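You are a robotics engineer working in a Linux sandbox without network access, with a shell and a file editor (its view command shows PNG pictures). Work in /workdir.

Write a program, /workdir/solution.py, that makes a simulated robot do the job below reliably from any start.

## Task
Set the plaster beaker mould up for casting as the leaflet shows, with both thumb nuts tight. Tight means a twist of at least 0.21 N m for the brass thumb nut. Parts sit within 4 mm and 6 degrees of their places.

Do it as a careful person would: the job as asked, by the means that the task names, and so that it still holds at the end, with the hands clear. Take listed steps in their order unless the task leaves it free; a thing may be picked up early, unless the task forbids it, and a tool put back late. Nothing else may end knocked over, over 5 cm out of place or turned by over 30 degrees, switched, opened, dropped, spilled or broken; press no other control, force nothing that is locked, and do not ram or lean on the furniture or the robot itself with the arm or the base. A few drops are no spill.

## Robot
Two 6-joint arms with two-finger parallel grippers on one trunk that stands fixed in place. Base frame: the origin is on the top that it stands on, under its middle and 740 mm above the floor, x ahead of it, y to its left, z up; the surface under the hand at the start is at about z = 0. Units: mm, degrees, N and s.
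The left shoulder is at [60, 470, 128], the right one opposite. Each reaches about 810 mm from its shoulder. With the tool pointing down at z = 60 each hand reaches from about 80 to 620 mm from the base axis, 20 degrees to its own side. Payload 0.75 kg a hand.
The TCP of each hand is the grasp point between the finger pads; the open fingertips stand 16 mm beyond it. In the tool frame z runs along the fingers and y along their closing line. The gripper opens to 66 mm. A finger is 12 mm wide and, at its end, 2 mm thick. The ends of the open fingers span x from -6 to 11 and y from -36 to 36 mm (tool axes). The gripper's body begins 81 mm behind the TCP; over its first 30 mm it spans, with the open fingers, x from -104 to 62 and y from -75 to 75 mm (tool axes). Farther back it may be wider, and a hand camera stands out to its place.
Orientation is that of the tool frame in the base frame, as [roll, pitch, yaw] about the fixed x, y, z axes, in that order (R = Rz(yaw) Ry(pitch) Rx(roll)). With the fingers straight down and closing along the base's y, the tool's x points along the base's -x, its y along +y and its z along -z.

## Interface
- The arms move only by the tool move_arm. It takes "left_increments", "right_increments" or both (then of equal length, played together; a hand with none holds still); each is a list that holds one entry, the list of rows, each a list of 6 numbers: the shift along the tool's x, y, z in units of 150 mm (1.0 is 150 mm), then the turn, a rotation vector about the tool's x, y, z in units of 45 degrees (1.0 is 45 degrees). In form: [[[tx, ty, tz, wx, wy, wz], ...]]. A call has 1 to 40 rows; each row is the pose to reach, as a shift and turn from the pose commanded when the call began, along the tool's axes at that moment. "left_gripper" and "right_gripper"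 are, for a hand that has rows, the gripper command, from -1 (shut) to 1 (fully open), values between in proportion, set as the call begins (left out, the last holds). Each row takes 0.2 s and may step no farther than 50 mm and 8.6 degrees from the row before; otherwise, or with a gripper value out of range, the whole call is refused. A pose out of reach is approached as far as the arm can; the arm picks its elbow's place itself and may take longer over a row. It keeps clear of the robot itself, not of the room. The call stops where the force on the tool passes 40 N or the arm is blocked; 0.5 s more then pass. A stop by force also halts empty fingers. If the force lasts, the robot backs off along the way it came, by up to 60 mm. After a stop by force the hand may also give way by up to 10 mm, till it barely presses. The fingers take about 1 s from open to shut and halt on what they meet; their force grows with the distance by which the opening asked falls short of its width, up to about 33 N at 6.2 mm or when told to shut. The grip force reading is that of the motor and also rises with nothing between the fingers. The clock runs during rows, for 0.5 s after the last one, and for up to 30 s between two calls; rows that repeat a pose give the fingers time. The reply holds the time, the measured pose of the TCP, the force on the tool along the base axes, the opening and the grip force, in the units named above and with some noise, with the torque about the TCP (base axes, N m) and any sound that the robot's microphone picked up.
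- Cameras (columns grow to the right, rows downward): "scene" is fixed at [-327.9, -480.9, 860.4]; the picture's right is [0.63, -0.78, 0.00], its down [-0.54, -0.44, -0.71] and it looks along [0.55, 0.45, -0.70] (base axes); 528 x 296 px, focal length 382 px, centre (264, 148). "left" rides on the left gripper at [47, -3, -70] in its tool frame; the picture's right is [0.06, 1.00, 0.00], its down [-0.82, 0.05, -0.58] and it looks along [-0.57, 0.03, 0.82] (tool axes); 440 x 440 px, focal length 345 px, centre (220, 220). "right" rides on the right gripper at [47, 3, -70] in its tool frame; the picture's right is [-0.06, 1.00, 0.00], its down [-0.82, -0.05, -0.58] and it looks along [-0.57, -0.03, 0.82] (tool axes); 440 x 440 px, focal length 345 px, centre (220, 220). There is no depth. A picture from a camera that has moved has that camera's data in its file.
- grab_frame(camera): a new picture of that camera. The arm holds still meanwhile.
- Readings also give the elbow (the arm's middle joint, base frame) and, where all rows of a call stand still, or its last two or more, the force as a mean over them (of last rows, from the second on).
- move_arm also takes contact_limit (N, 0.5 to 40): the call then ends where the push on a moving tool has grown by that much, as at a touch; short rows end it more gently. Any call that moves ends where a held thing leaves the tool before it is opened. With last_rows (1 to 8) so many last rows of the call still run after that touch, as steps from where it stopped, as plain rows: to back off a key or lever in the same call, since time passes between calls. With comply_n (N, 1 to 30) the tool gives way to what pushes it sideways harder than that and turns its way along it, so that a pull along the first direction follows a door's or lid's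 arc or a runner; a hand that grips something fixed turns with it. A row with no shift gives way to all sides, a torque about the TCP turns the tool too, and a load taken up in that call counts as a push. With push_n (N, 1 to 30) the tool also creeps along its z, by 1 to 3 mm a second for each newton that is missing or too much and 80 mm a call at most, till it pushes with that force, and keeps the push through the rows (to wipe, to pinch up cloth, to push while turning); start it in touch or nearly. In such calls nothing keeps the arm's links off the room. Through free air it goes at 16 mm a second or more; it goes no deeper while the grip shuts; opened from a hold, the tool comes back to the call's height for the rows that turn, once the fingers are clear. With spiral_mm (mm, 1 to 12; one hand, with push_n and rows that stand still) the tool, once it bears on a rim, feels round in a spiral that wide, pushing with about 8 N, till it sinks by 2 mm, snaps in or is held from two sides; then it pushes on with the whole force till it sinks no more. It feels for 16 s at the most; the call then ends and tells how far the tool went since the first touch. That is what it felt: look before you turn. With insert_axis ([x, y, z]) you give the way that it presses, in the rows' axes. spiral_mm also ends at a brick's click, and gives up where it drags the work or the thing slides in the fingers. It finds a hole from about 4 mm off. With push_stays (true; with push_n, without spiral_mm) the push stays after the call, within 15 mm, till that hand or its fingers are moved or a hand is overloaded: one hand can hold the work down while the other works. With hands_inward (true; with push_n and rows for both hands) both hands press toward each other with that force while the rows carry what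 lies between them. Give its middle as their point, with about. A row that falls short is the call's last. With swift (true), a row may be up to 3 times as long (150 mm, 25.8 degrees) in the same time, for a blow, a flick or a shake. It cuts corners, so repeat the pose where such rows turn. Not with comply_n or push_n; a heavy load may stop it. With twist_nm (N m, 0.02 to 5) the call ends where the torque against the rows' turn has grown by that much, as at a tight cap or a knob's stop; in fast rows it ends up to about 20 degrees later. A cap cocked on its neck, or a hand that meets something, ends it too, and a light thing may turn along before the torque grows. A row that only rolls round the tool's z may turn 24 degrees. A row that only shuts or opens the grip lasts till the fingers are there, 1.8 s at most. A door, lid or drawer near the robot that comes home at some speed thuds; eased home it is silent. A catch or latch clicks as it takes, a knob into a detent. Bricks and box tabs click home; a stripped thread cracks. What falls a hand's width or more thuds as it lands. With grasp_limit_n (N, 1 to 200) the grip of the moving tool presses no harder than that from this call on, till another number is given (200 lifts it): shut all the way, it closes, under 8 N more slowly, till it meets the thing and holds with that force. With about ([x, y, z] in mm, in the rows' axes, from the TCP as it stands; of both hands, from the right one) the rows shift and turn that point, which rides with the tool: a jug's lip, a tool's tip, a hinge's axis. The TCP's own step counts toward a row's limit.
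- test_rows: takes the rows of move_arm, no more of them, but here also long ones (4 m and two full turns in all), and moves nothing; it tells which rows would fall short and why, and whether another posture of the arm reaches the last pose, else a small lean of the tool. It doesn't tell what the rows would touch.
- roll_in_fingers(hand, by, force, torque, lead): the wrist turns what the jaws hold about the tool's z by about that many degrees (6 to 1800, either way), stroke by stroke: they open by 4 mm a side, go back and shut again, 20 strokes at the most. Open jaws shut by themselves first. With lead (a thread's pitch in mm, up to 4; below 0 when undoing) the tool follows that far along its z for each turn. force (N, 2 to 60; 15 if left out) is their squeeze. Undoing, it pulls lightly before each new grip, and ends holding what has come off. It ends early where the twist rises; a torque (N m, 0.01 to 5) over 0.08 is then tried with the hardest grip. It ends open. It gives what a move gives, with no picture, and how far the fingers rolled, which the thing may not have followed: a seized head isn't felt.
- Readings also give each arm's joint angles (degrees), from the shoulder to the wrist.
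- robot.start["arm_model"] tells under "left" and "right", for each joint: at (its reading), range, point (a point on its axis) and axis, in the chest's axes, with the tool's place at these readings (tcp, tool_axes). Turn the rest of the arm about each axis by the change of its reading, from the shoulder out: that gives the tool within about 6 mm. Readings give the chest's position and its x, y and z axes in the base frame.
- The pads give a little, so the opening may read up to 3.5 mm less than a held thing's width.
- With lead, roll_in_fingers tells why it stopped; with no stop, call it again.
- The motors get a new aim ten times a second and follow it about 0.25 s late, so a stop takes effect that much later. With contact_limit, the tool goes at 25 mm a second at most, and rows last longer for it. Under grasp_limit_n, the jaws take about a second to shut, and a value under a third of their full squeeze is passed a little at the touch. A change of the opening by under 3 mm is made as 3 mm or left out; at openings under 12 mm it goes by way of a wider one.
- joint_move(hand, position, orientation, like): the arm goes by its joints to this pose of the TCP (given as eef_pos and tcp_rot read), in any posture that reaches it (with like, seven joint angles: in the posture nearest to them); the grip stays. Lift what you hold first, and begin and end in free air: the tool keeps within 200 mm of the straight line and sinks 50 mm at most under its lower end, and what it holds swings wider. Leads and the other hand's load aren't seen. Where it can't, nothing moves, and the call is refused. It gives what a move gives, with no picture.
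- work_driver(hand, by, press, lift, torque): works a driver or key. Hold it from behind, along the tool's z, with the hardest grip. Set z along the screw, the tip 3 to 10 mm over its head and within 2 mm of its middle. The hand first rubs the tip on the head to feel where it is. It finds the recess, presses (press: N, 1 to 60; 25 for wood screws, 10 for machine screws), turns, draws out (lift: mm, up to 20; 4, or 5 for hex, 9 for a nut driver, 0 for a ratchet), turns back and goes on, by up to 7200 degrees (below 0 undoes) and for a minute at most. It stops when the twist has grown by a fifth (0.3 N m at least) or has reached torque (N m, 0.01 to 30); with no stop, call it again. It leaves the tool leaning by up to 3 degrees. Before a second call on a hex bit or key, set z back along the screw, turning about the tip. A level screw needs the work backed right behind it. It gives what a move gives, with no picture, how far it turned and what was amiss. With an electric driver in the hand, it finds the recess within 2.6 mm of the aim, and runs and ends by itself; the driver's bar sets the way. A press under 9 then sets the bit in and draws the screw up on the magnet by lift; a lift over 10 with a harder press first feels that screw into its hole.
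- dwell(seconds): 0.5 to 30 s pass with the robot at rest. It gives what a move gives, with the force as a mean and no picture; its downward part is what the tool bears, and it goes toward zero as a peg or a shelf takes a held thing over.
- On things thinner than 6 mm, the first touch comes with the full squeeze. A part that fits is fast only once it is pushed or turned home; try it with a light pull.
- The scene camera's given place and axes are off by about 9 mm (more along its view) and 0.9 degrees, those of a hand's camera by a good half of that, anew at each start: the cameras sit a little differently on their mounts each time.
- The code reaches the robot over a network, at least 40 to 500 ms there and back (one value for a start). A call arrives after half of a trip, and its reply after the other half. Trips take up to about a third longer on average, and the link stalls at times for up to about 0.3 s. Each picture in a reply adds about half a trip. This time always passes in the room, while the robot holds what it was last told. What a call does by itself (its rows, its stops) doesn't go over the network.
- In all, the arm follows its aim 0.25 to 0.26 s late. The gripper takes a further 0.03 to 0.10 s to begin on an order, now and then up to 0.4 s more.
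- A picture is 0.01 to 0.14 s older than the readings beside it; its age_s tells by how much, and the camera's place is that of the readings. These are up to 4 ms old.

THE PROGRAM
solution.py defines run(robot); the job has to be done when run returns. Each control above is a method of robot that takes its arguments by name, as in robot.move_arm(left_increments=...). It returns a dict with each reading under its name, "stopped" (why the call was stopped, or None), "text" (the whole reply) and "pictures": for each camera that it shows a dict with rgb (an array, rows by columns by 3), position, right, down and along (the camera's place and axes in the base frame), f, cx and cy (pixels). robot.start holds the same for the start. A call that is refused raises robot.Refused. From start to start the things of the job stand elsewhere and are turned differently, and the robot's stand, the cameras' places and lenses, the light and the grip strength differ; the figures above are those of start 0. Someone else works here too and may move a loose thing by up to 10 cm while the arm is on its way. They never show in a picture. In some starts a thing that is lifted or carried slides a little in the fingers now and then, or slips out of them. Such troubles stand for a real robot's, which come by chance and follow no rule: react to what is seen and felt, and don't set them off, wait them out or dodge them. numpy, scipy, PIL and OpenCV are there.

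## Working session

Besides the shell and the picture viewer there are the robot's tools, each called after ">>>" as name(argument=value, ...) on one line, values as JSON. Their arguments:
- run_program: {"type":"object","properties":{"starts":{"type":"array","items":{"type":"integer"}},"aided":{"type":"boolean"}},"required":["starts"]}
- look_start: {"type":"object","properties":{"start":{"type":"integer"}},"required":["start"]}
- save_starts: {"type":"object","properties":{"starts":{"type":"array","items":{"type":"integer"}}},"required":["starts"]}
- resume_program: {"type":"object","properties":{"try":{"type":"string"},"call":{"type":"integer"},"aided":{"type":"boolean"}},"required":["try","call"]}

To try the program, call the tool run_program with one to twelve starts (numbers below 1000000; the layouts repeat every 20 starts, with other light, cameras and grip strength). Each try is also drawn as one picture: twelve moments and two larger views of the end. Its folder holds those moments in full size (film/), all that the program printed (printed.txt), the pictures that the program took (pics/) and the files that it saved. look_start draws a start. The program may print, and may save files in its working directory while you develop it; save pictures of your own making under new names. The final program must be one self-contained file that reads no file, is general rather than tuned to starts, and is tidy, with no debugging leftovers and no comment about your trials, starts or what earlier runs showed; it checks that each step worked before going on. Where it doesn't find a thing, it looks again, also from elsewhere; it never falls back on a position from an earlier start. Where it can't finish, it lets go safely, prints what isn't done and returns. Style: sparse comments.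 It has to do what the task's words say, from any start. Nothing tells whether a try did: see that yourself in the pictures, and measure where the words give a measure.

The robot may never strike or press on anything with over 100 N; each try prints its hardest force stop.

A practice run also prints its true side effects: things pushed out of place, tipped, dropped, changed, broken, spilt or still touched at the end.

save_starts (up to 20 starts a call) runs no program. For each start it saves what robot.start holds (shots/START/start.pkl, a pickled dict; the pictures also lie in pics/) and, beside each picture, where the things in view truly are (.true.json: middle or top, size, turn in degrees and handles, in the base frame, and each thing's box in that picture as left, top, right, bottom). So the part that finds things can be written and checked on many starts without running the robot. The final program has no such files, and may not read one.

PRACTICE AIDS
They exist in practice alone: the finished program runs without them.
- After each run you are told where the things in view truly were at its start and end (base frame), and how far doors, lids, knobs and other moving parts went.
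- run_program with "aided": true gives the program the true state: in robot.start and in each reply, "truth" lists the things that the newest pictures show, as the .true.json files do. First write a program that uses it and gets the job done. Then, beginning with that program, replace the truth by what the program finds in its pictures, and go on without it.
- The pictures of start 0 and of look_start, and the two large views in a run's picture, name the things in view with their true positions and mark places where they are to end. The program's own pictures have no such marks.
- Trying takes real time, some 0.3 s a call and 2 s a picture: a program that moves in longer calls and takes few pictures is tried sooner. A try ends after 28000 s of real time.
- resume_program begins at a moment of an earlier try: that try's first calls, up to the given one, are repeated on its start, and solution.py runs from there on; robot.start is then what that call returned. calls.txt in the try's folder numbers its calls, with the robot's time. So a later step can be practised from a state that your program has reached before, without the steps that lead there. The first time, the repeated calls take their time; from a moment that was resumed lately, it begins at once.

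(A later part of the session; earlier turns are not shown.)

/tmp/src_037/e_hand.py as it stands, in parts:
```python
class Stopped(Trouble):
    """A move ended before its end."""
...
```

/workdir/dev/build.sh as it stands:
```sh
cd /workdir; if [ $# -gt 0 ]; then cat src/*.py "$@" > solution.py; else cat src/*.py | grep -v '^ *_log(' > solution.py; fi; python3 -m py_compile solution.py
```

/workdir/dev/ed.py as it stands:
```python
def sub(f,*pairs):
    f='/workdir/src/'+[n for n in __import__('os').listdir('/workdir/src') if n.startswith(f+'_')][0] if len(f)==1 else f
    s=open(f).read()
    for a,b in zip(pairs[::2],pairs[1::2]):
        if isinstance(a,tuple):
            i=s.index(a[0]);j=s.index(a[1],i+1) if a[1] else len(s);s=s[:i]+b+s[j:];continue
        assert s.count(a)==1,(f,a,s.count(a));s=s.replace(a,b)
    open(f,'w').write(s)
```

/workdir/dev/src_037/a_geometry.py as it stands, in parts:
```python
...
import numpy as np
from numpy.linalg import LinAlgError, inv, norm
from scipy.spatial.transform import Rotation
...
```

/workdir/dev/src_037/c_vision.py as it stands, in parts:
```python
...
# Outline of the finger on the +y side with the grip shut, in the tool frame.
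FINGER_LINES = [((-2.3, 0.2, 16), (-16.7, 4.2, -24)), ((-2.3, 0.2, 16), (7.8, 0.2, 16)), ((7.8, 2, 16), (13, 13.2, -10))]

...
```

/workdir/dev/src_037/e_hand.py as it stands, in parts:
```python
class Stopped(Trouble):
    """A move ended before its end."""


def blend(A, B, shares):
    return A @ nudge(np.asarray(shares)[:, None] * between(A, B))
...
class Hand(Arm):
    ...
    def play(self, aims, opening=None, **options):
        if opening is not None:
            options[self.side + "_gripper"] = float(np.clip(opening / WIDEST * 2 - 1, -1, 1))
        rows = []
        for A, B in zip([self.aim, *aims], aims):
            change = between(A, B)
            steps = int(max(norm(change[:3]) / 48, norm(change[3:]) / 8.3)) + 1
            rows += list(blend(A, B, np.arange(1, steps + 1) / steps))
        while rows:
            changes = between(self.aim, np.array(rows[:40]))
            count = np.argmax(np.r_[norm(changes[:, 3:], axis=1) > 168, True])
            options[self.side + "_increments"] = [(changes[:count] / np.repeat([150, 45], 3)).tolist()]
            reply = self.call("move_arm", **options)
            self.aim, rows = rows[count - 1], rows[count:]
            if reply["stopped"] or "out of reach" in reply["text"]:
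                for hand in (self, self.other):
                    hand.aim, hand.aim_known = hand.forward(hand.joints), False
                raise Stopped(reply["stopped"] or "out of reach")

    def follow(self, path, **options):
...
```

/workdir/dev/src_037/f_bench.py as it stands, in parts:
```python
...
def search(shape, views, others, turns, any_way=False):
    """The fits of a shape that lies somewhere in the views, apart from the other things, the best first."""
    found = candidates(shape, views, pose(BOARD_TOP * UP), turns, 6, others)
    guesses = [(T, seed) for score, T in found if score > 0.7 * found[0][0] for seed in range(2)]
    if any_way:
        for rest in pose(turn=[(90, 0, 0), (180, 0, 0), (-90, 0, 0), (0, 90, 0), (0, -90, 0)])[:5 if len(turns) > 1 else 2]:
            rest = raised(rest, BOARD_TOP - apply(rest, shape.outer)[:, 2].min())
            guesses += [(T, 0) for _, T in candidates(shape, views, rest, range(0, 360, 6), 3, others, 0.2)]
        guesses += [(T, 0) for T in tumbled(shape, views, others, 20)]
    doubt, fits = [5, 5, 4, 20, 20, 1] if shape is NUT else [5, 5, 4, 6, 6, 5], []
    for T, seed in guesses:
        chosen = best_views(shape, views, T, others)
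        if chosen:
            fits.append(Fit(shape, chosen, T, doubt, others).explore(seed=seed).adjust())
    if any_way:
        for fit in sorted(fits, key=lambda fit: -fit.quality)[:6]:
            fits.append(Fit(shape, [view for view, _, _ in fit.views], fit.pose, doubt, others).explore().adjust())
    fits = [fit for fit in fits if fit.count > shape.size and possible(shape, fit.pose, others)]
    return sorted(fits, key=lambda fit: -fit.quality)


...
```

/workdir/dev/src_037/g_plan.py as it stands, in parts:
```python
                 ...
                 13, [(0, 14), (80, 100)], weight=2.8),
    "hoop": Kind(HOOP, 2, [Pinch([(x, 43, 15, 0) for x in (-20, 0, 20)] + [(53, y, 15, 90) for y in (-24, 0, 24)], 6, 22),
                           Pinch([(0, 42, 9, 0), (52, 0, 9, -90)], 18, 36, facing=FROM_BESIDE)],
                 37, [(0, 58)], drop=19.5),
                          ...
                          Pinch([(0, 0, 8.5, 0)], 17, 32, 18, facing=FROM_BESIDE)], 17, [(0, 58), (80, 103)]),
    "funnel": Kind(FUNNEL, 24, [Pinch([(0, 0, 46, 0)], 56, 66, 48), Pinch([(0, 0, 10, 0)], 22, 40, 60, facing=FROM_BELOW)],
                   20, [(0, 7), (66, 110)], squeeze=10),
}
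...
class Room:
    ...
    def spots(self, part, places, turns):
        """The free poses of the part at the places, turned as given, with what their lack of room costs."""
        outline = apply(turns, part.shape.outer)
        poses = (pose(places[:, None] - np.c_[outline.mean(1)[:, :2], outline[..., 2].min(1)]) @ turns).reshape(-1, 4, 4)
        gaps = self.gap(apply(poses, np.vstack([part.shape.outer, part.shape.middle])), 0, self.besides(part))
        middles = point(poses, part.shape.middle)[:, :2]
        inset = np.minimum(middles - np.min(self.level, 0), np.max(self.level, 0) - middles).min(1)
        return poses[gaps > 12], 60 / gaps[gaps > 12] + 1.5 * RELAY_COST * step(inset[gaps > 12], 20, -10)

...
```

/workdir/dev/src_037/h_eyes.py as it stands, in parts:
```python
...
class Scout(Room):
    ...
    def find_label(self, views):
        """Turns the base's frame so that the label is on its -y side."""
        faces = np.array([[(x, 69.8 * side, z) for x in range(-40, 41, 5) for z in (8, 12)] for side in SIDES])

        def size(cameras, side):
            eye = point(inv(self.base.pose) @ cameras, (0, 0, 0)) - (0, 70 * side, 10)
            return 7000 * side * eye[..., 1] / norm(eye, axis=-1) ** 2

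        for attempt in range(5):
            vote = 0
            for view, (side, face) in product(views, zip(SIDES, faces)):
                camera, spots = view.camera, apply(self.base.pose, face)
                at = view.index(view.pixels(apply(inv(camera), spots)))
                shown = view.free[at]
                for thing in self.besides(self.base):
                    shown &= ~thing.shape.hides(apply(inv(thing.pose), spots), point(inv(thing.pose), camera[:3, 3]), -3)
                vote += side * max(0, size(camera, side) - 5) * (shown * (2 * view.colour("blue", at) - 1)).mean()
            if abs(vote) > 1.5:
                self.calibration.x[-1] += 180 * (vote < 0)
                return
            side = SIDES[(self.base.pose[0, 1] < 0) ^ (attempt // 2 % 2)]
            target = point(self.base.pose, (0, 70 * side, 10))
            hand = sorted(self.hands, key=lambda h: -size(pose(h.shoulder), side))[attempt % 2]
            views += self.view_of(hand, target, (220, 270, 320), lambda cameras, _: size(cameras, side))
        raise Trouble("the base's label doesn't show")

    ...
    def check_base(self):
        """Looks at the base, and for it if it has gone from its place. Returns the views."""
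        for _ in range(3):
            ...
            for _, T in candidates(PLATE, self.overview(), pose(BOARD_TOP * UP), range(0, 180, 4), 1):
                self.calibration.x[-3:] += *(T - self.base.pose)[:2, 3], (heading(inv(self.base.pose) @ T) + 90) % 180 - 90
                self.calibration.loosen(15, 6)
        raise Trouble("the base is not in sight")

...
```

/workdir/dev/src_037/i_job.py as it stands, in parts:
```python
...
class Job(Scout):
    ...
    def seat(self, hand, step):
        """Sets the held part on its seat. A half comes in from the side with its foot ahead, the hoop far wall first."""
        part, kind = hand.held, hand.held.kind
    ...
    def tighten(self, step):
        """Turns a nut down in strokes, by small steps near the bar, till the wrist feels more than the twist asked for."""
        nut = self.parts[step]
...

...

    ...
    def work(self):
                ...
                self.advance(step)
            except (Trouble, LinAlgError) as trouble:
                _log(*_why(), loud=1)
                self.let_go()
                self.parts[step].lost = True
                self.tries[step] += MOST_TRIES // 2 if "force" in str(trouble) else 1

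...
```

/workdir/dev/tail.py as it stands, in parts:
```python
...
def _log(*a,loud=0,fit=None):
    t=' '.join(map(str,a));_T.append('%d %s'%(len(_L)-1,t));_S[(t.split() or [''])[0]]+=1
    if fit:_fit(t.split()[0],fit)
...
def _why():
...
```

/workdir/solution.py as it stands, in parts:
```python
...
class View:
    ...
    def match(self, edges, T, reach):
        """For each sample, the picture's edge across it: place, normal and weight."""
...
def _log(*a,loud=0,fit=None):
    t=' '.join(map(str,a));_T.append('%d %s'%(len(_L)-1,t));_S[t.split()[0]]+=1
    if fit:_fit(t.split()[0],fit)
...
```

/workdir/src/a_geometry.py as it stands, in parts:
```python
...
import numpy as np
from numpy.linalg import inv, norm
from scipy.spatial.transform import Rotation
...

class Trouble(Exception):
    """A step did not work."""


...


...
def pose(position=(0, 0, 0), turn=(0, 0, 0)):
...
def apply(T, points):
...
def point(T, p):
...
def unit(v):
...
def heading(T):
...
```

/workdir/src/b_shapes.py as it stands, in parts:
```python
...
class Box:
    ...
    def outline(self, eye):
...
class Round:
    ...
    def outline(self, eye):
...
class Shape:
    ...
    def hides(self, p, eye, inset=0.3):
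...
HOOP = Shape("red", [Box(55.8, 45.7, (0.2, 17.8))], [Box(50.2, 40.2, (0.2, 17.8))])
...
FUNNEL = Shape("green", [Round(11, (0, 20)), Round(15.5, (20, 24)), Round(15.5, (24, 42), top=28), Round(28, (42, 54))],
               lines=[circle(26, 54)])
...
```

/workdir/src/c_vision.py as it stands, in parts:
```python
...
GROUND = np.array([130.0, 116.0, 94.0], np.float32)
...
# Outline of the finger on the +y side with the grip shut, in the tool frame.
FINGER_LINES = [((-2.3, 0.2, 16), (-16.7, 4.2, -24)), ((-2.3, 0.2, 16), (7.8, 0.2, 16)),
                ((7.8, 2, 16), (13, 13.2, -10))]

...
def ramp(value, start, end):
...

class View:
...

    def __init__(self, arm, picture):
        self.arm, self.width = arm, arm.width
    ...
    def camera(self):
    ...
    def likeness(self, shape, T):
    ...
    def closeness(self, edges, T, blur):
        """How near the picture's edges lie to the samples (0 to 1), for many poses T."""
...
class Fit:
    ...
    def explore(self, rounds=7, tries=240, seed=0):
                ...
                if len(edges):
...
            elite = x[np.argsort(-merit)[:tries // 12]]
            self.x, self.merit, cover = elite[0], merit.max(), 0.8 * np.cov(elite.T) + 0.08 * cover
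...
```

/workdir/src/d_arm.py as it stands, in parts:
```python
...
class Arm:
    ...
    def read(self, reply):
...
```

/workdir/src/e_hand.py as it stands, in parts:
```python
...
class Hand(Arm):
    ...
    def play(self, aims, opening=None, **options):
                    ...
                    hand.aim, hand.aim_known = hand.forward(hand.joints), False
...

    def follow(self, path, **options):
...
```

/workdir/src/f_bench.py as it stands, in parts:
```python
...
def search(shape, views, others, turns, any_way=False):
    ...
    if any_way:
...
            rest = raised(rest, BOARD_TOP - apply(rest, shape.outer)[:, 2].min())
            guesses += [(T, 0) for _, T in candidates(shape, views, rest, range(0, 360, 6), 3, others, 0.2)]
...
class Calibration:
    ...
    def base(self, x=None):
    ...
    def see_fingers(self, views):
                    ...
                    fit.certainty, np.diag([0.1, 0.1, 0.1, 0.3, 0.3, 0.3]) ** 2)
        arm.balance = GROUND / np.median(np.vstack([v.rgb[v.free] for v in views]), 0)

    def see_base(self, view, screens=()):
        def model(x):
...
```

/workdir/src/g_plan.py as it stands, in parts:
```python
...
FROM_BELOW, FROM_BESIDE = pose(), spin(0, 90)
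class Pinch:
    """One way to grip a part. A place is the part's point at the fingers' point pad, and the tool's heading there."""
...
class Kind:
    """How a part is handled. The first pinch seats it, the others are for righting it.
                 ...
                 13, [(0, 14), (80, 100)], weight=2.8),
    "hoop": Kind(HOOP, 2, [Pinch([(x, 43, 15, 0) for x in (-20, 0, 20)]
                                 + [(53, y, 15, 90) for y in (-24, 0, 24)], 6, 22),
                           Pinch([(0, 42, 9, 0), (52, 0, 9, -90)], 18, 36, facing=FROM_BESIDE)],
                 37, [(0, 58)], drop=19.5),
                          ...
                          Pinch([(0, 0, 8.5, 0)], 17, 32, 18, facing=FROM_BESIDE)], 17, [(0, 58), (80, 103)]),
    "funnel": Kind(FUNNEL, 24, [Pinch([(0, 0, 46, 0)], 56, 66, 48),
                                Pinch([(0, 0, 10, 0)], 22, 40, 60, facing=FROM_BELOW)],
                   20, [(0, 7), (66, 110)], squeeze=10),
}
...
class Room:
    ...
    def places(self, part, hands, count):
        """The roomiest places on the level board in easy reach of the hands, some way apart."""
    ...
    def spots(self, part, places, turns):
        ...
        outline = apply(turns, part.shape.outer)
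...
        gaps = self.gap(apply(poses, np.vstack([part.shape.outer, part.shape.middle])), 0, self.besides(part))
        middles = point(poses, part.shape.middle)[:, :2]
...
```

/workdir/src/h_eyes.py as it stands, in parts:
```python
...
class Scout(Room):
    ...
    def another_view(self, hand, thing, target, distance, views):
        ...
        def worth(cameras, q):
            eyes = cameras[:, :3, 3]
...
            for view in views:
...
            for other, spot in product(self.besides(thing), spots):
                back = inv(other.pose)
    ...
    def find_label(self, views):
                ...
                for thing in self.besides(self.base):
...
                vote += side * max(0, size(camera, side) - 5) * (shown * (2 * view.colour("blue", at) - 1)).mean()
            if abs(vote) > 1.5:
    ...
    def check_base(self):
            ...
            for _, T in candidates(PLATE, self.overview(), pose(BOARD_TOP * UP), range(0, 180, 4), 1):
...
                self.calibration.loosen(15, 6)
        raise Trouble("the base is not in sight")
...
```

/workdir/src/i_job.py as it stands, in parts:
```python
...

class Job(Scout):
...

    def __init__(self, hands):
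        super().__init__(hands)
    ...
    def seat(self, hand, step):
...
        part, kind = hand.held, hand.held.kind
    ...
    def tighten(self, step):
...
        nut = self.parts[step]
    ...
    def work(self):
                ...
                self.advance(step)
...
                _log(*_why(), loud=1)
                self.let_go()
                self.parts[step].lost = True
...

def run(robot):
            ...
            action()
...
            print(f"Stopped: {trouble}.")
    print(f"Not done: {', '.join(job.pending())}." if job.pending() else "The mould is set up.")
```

```bash
cd /workdir; diff -rq src dev/src_037; sed -i -E 's/\bstep\(/ramp(/g' src/*.py; python3 - <<'E'
exec(open('/workdir/dev/ed.py').read())
sub('a','''class Trouble(Exception):
    """A step did not work."""
''','''class Trouble(Exception):
    """A step did not work."""


class Knock(Trouble):
    """An arm met something that wasn't expected there."""
''')
sub('c','''FINGER_LINES = [((-2.3, 0.2, 16), (-16.7, 4.2, -24)), ((-2.3, 0.2, 16), (7.8, 0.2, 16)), ((7.8, 2, 16), (13, 13.2, -10))]''',
'''FINGER_LINES = [((-2.3, 0.2, 16), (-16.7, 4.2, -24)), ((-2.3, 0.2, 16), (7.8, 0.2, 16)),
                ((7.8, 2, 16), (13, 13.2, -10))]''',
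'''                    merit += (view.closeness(edges, back @ poses, blur) + 0.5 * view.likeness(self.shape, back @ poses)) \\
                        * len(edges) / sum(map(len, samples))
''','''                    T, share = back @ poses, len(edges) / sum(map(len, samples))
                    merit += share * (view.closeness(edges, T, blur) + 0.5 * view.likeness(self.shape, T))
''','''class View:
    def __init__''','''class View:
    """A hand camera's picture, with the joint readings at which it was taken."""

    def __init__''')
sub('e','''class Stopped(Trouble):
    """A move ended before its end."""


''','',
'''                raise Stopped(reply["stopped"] or "out of reach")
''','''                reason = str(reply["stopped"] or "a pose was out of reach")
                raise (Knock if "force" in reason or "block" in reason else Trouble)(reason)
''')
sub('f','''        for rest in pose(turn=[(90, 0, 0), (180, 0, 0), (-90, 0, 0), (0, 90, 0), (0, -90, 0)])[:5 if len(turns) > 1 else 2]:
''','''        rests = pose(turn=[(90, 0, 0), (180, 0, 0), (-90, 0, 0), (0, 90, 0), (0, -90, 0)])
        for rest in rests if len(turns) > 1 else rests[:2]:
''','''        arm.balance = GROUND / np.median(np.vstack([v.rgb[v.free] for v in views]), 0)
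        return fit
''','''        arm.balance = GROUND / np.median(np.vstack([v.rgb[v.free] for v in views]), 0)
''')
sub('g','''    "hoop": Kind(HOOP, 2, [Pinch([(x, 43, 15, 0) for x in (-20, 0, 20)] + [(53, y, 15, 90) for y in (-24, 0, 24)], 6, 22),
''','''    "hoop": Kind(HOOP, 2, [Pinch([(x, 43, 15, 0) for x in (-20, 0, 20)]
                                 + [(53, y, 15, 90) for y in (-24, 0, 24)], 6, 22),
''','''    "funnel": Kind(FUNNEL, 24, [Pinch([(0, 0, 46, 0)], 56, 66, 48), Pinch([(0, 0, 10, 0)], 22, 40, 60, facing=FROM_BELOW)],
''','''    "funnel": Kind(FUNNEL, 24, [Pinch([(0, 0, 46, 0)], 56, 66, 48),
                                Pinch([(0, 0, 10, 0)], 22, 40, 60, facing=FROM_BELOW)],
''','''        poses = (pose(places[:, None] - np.c_[outline.mean(1)[:, :2], outline[..., 2].min(1)]) @ turns).reshape(-1, 4, 4)
''','''        feet = np.c_[outline.mean(1)[:, :2], outline[..., 2].min(1)]
        poses = (pose(places[:, None] - feet) @ turns).reshape(-1, 4, 4)
''')
sub('h','''            value = -norm((q - hand.joints) * (1, 1, 1, 1, 1, 0.3), axis=1) - 150 * ramp(unit(eyes - target)[:, 2], 0.7, 0)
            for view in views:
                value -= 150 * ramp(unit(eyes - target) @ unit(view.camera[:3, 3] - target), 0.6, 1)
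''','''            ways = unit(eyes - target)
            value = -norm((q - hand.joints) * (1, 1, 1, 1, 1, 0.3), axis=1) - 150 * ramp(ways[:, 2], 0.7, 0)
            for view in views:
                value -= 150 * ramp(ways @ unit(view.camera[:3, 3] - target), 0.6, 1)
''','''                    shown &= ~thing.shape.hides(apply(inv(thing.pose), spots), point(inv(thing.pose), camera[:3, 3]), -3)
''','''                    back = inv(thing.pose)
                    shown &= ~thing.shape.hides(apply(back, spots), point(back, camera[:3, 3]), -3)
''','''                self.calibration.x[-3:] += *(T - self.base.pose)[:2, 3], (heading(inv(self.base.pose) @ T) + 90) % 180 - 90
''','''                turn = (heading(inv(self.base.pose) @ T) + 90) % 180 - 90
                self.calibration.x[-3:] += *(T - self.base.pose)[:2, 3], turn
''')
sub('i','''"""Sets the held part on its seat. A half comes in from the side with its foot ahead, the hoop far wall first."""''',
'''"""Sets the held part on its seat. A half comes in from the side, foot ahead; the hoop far wall first."""''',
'''"""Turns a nut down in strokes, by small steps near the bar, till the wrist feels more than the twist asked for."""''',
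'''"""Turns a nut down in strokes, in small steps near the bar, till two readings show the twist asked for."""''',
'''class Job(Scout):
    def __init__''','''class Job(Scout):
    """Takes the steps in their order. A step is done once its part is seen on its seat."""

    def __init__''',
'''            except (Trouble, LinAlgError) as trouble:
                _log(*_why(), loud=1)''','''            except (Trouble, ValueError) as trouble:
                _log(*_why(), loud=1)''',
'''if "force" in str(trouble) else 1''','''if isinstance(trouble, Knock) else 1''',
'''        except (Trouble, LinAlgError) as trouble:
            print(f"Stopped: {trouble}.")''','''        except Exception as trouble:
            _log(_tb.format_exc() * (not isinstance(trouble, Trouble)), loud=1)
            print(f"Stopped: {trouble}.")''')
sub('a','from numpy.linalg import LinAlgError, inv, norm','from numpy.linalg import inv, norm')
sub('/workdir/dev/tail.py',"_S[t.split()[0]]+=1","_S[(t.split() or [''])[0]]+=1")
E
grep -n "LinAlgError\|Stopped" src/*.py dev/*.py | cut -c1-120; python3 -c "
import numpy as np;print(np.__version__,issubclass(np.linalg.LinAlgError,ValueError))"; awk 'length>120 && !/^ *_log/ {print FILENAME":"FNR": "length}' src/*.py; ls runs/037_start61/pics | wc -l; (ls runs | grep ^037 | xargs -n 5 -P 2 python3 dev/reg.py) 2>&1 | tail -12
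```

```text
src/i_job.py:419:            print(f"Stopped: {trouble}.")
2.3.5 True
180
037_start61 12 plaster foot block e6 t0/0 plaster mould half e5 t0/0 mould hoop e5 t0/0
037_start71 12
037_start63 11
037_start72 11
037_start68 12 brass thumb nut e4 t0/55
037_start74 11
037_start69 11
037_start77 12
037_start70 12
037_start78 12
```

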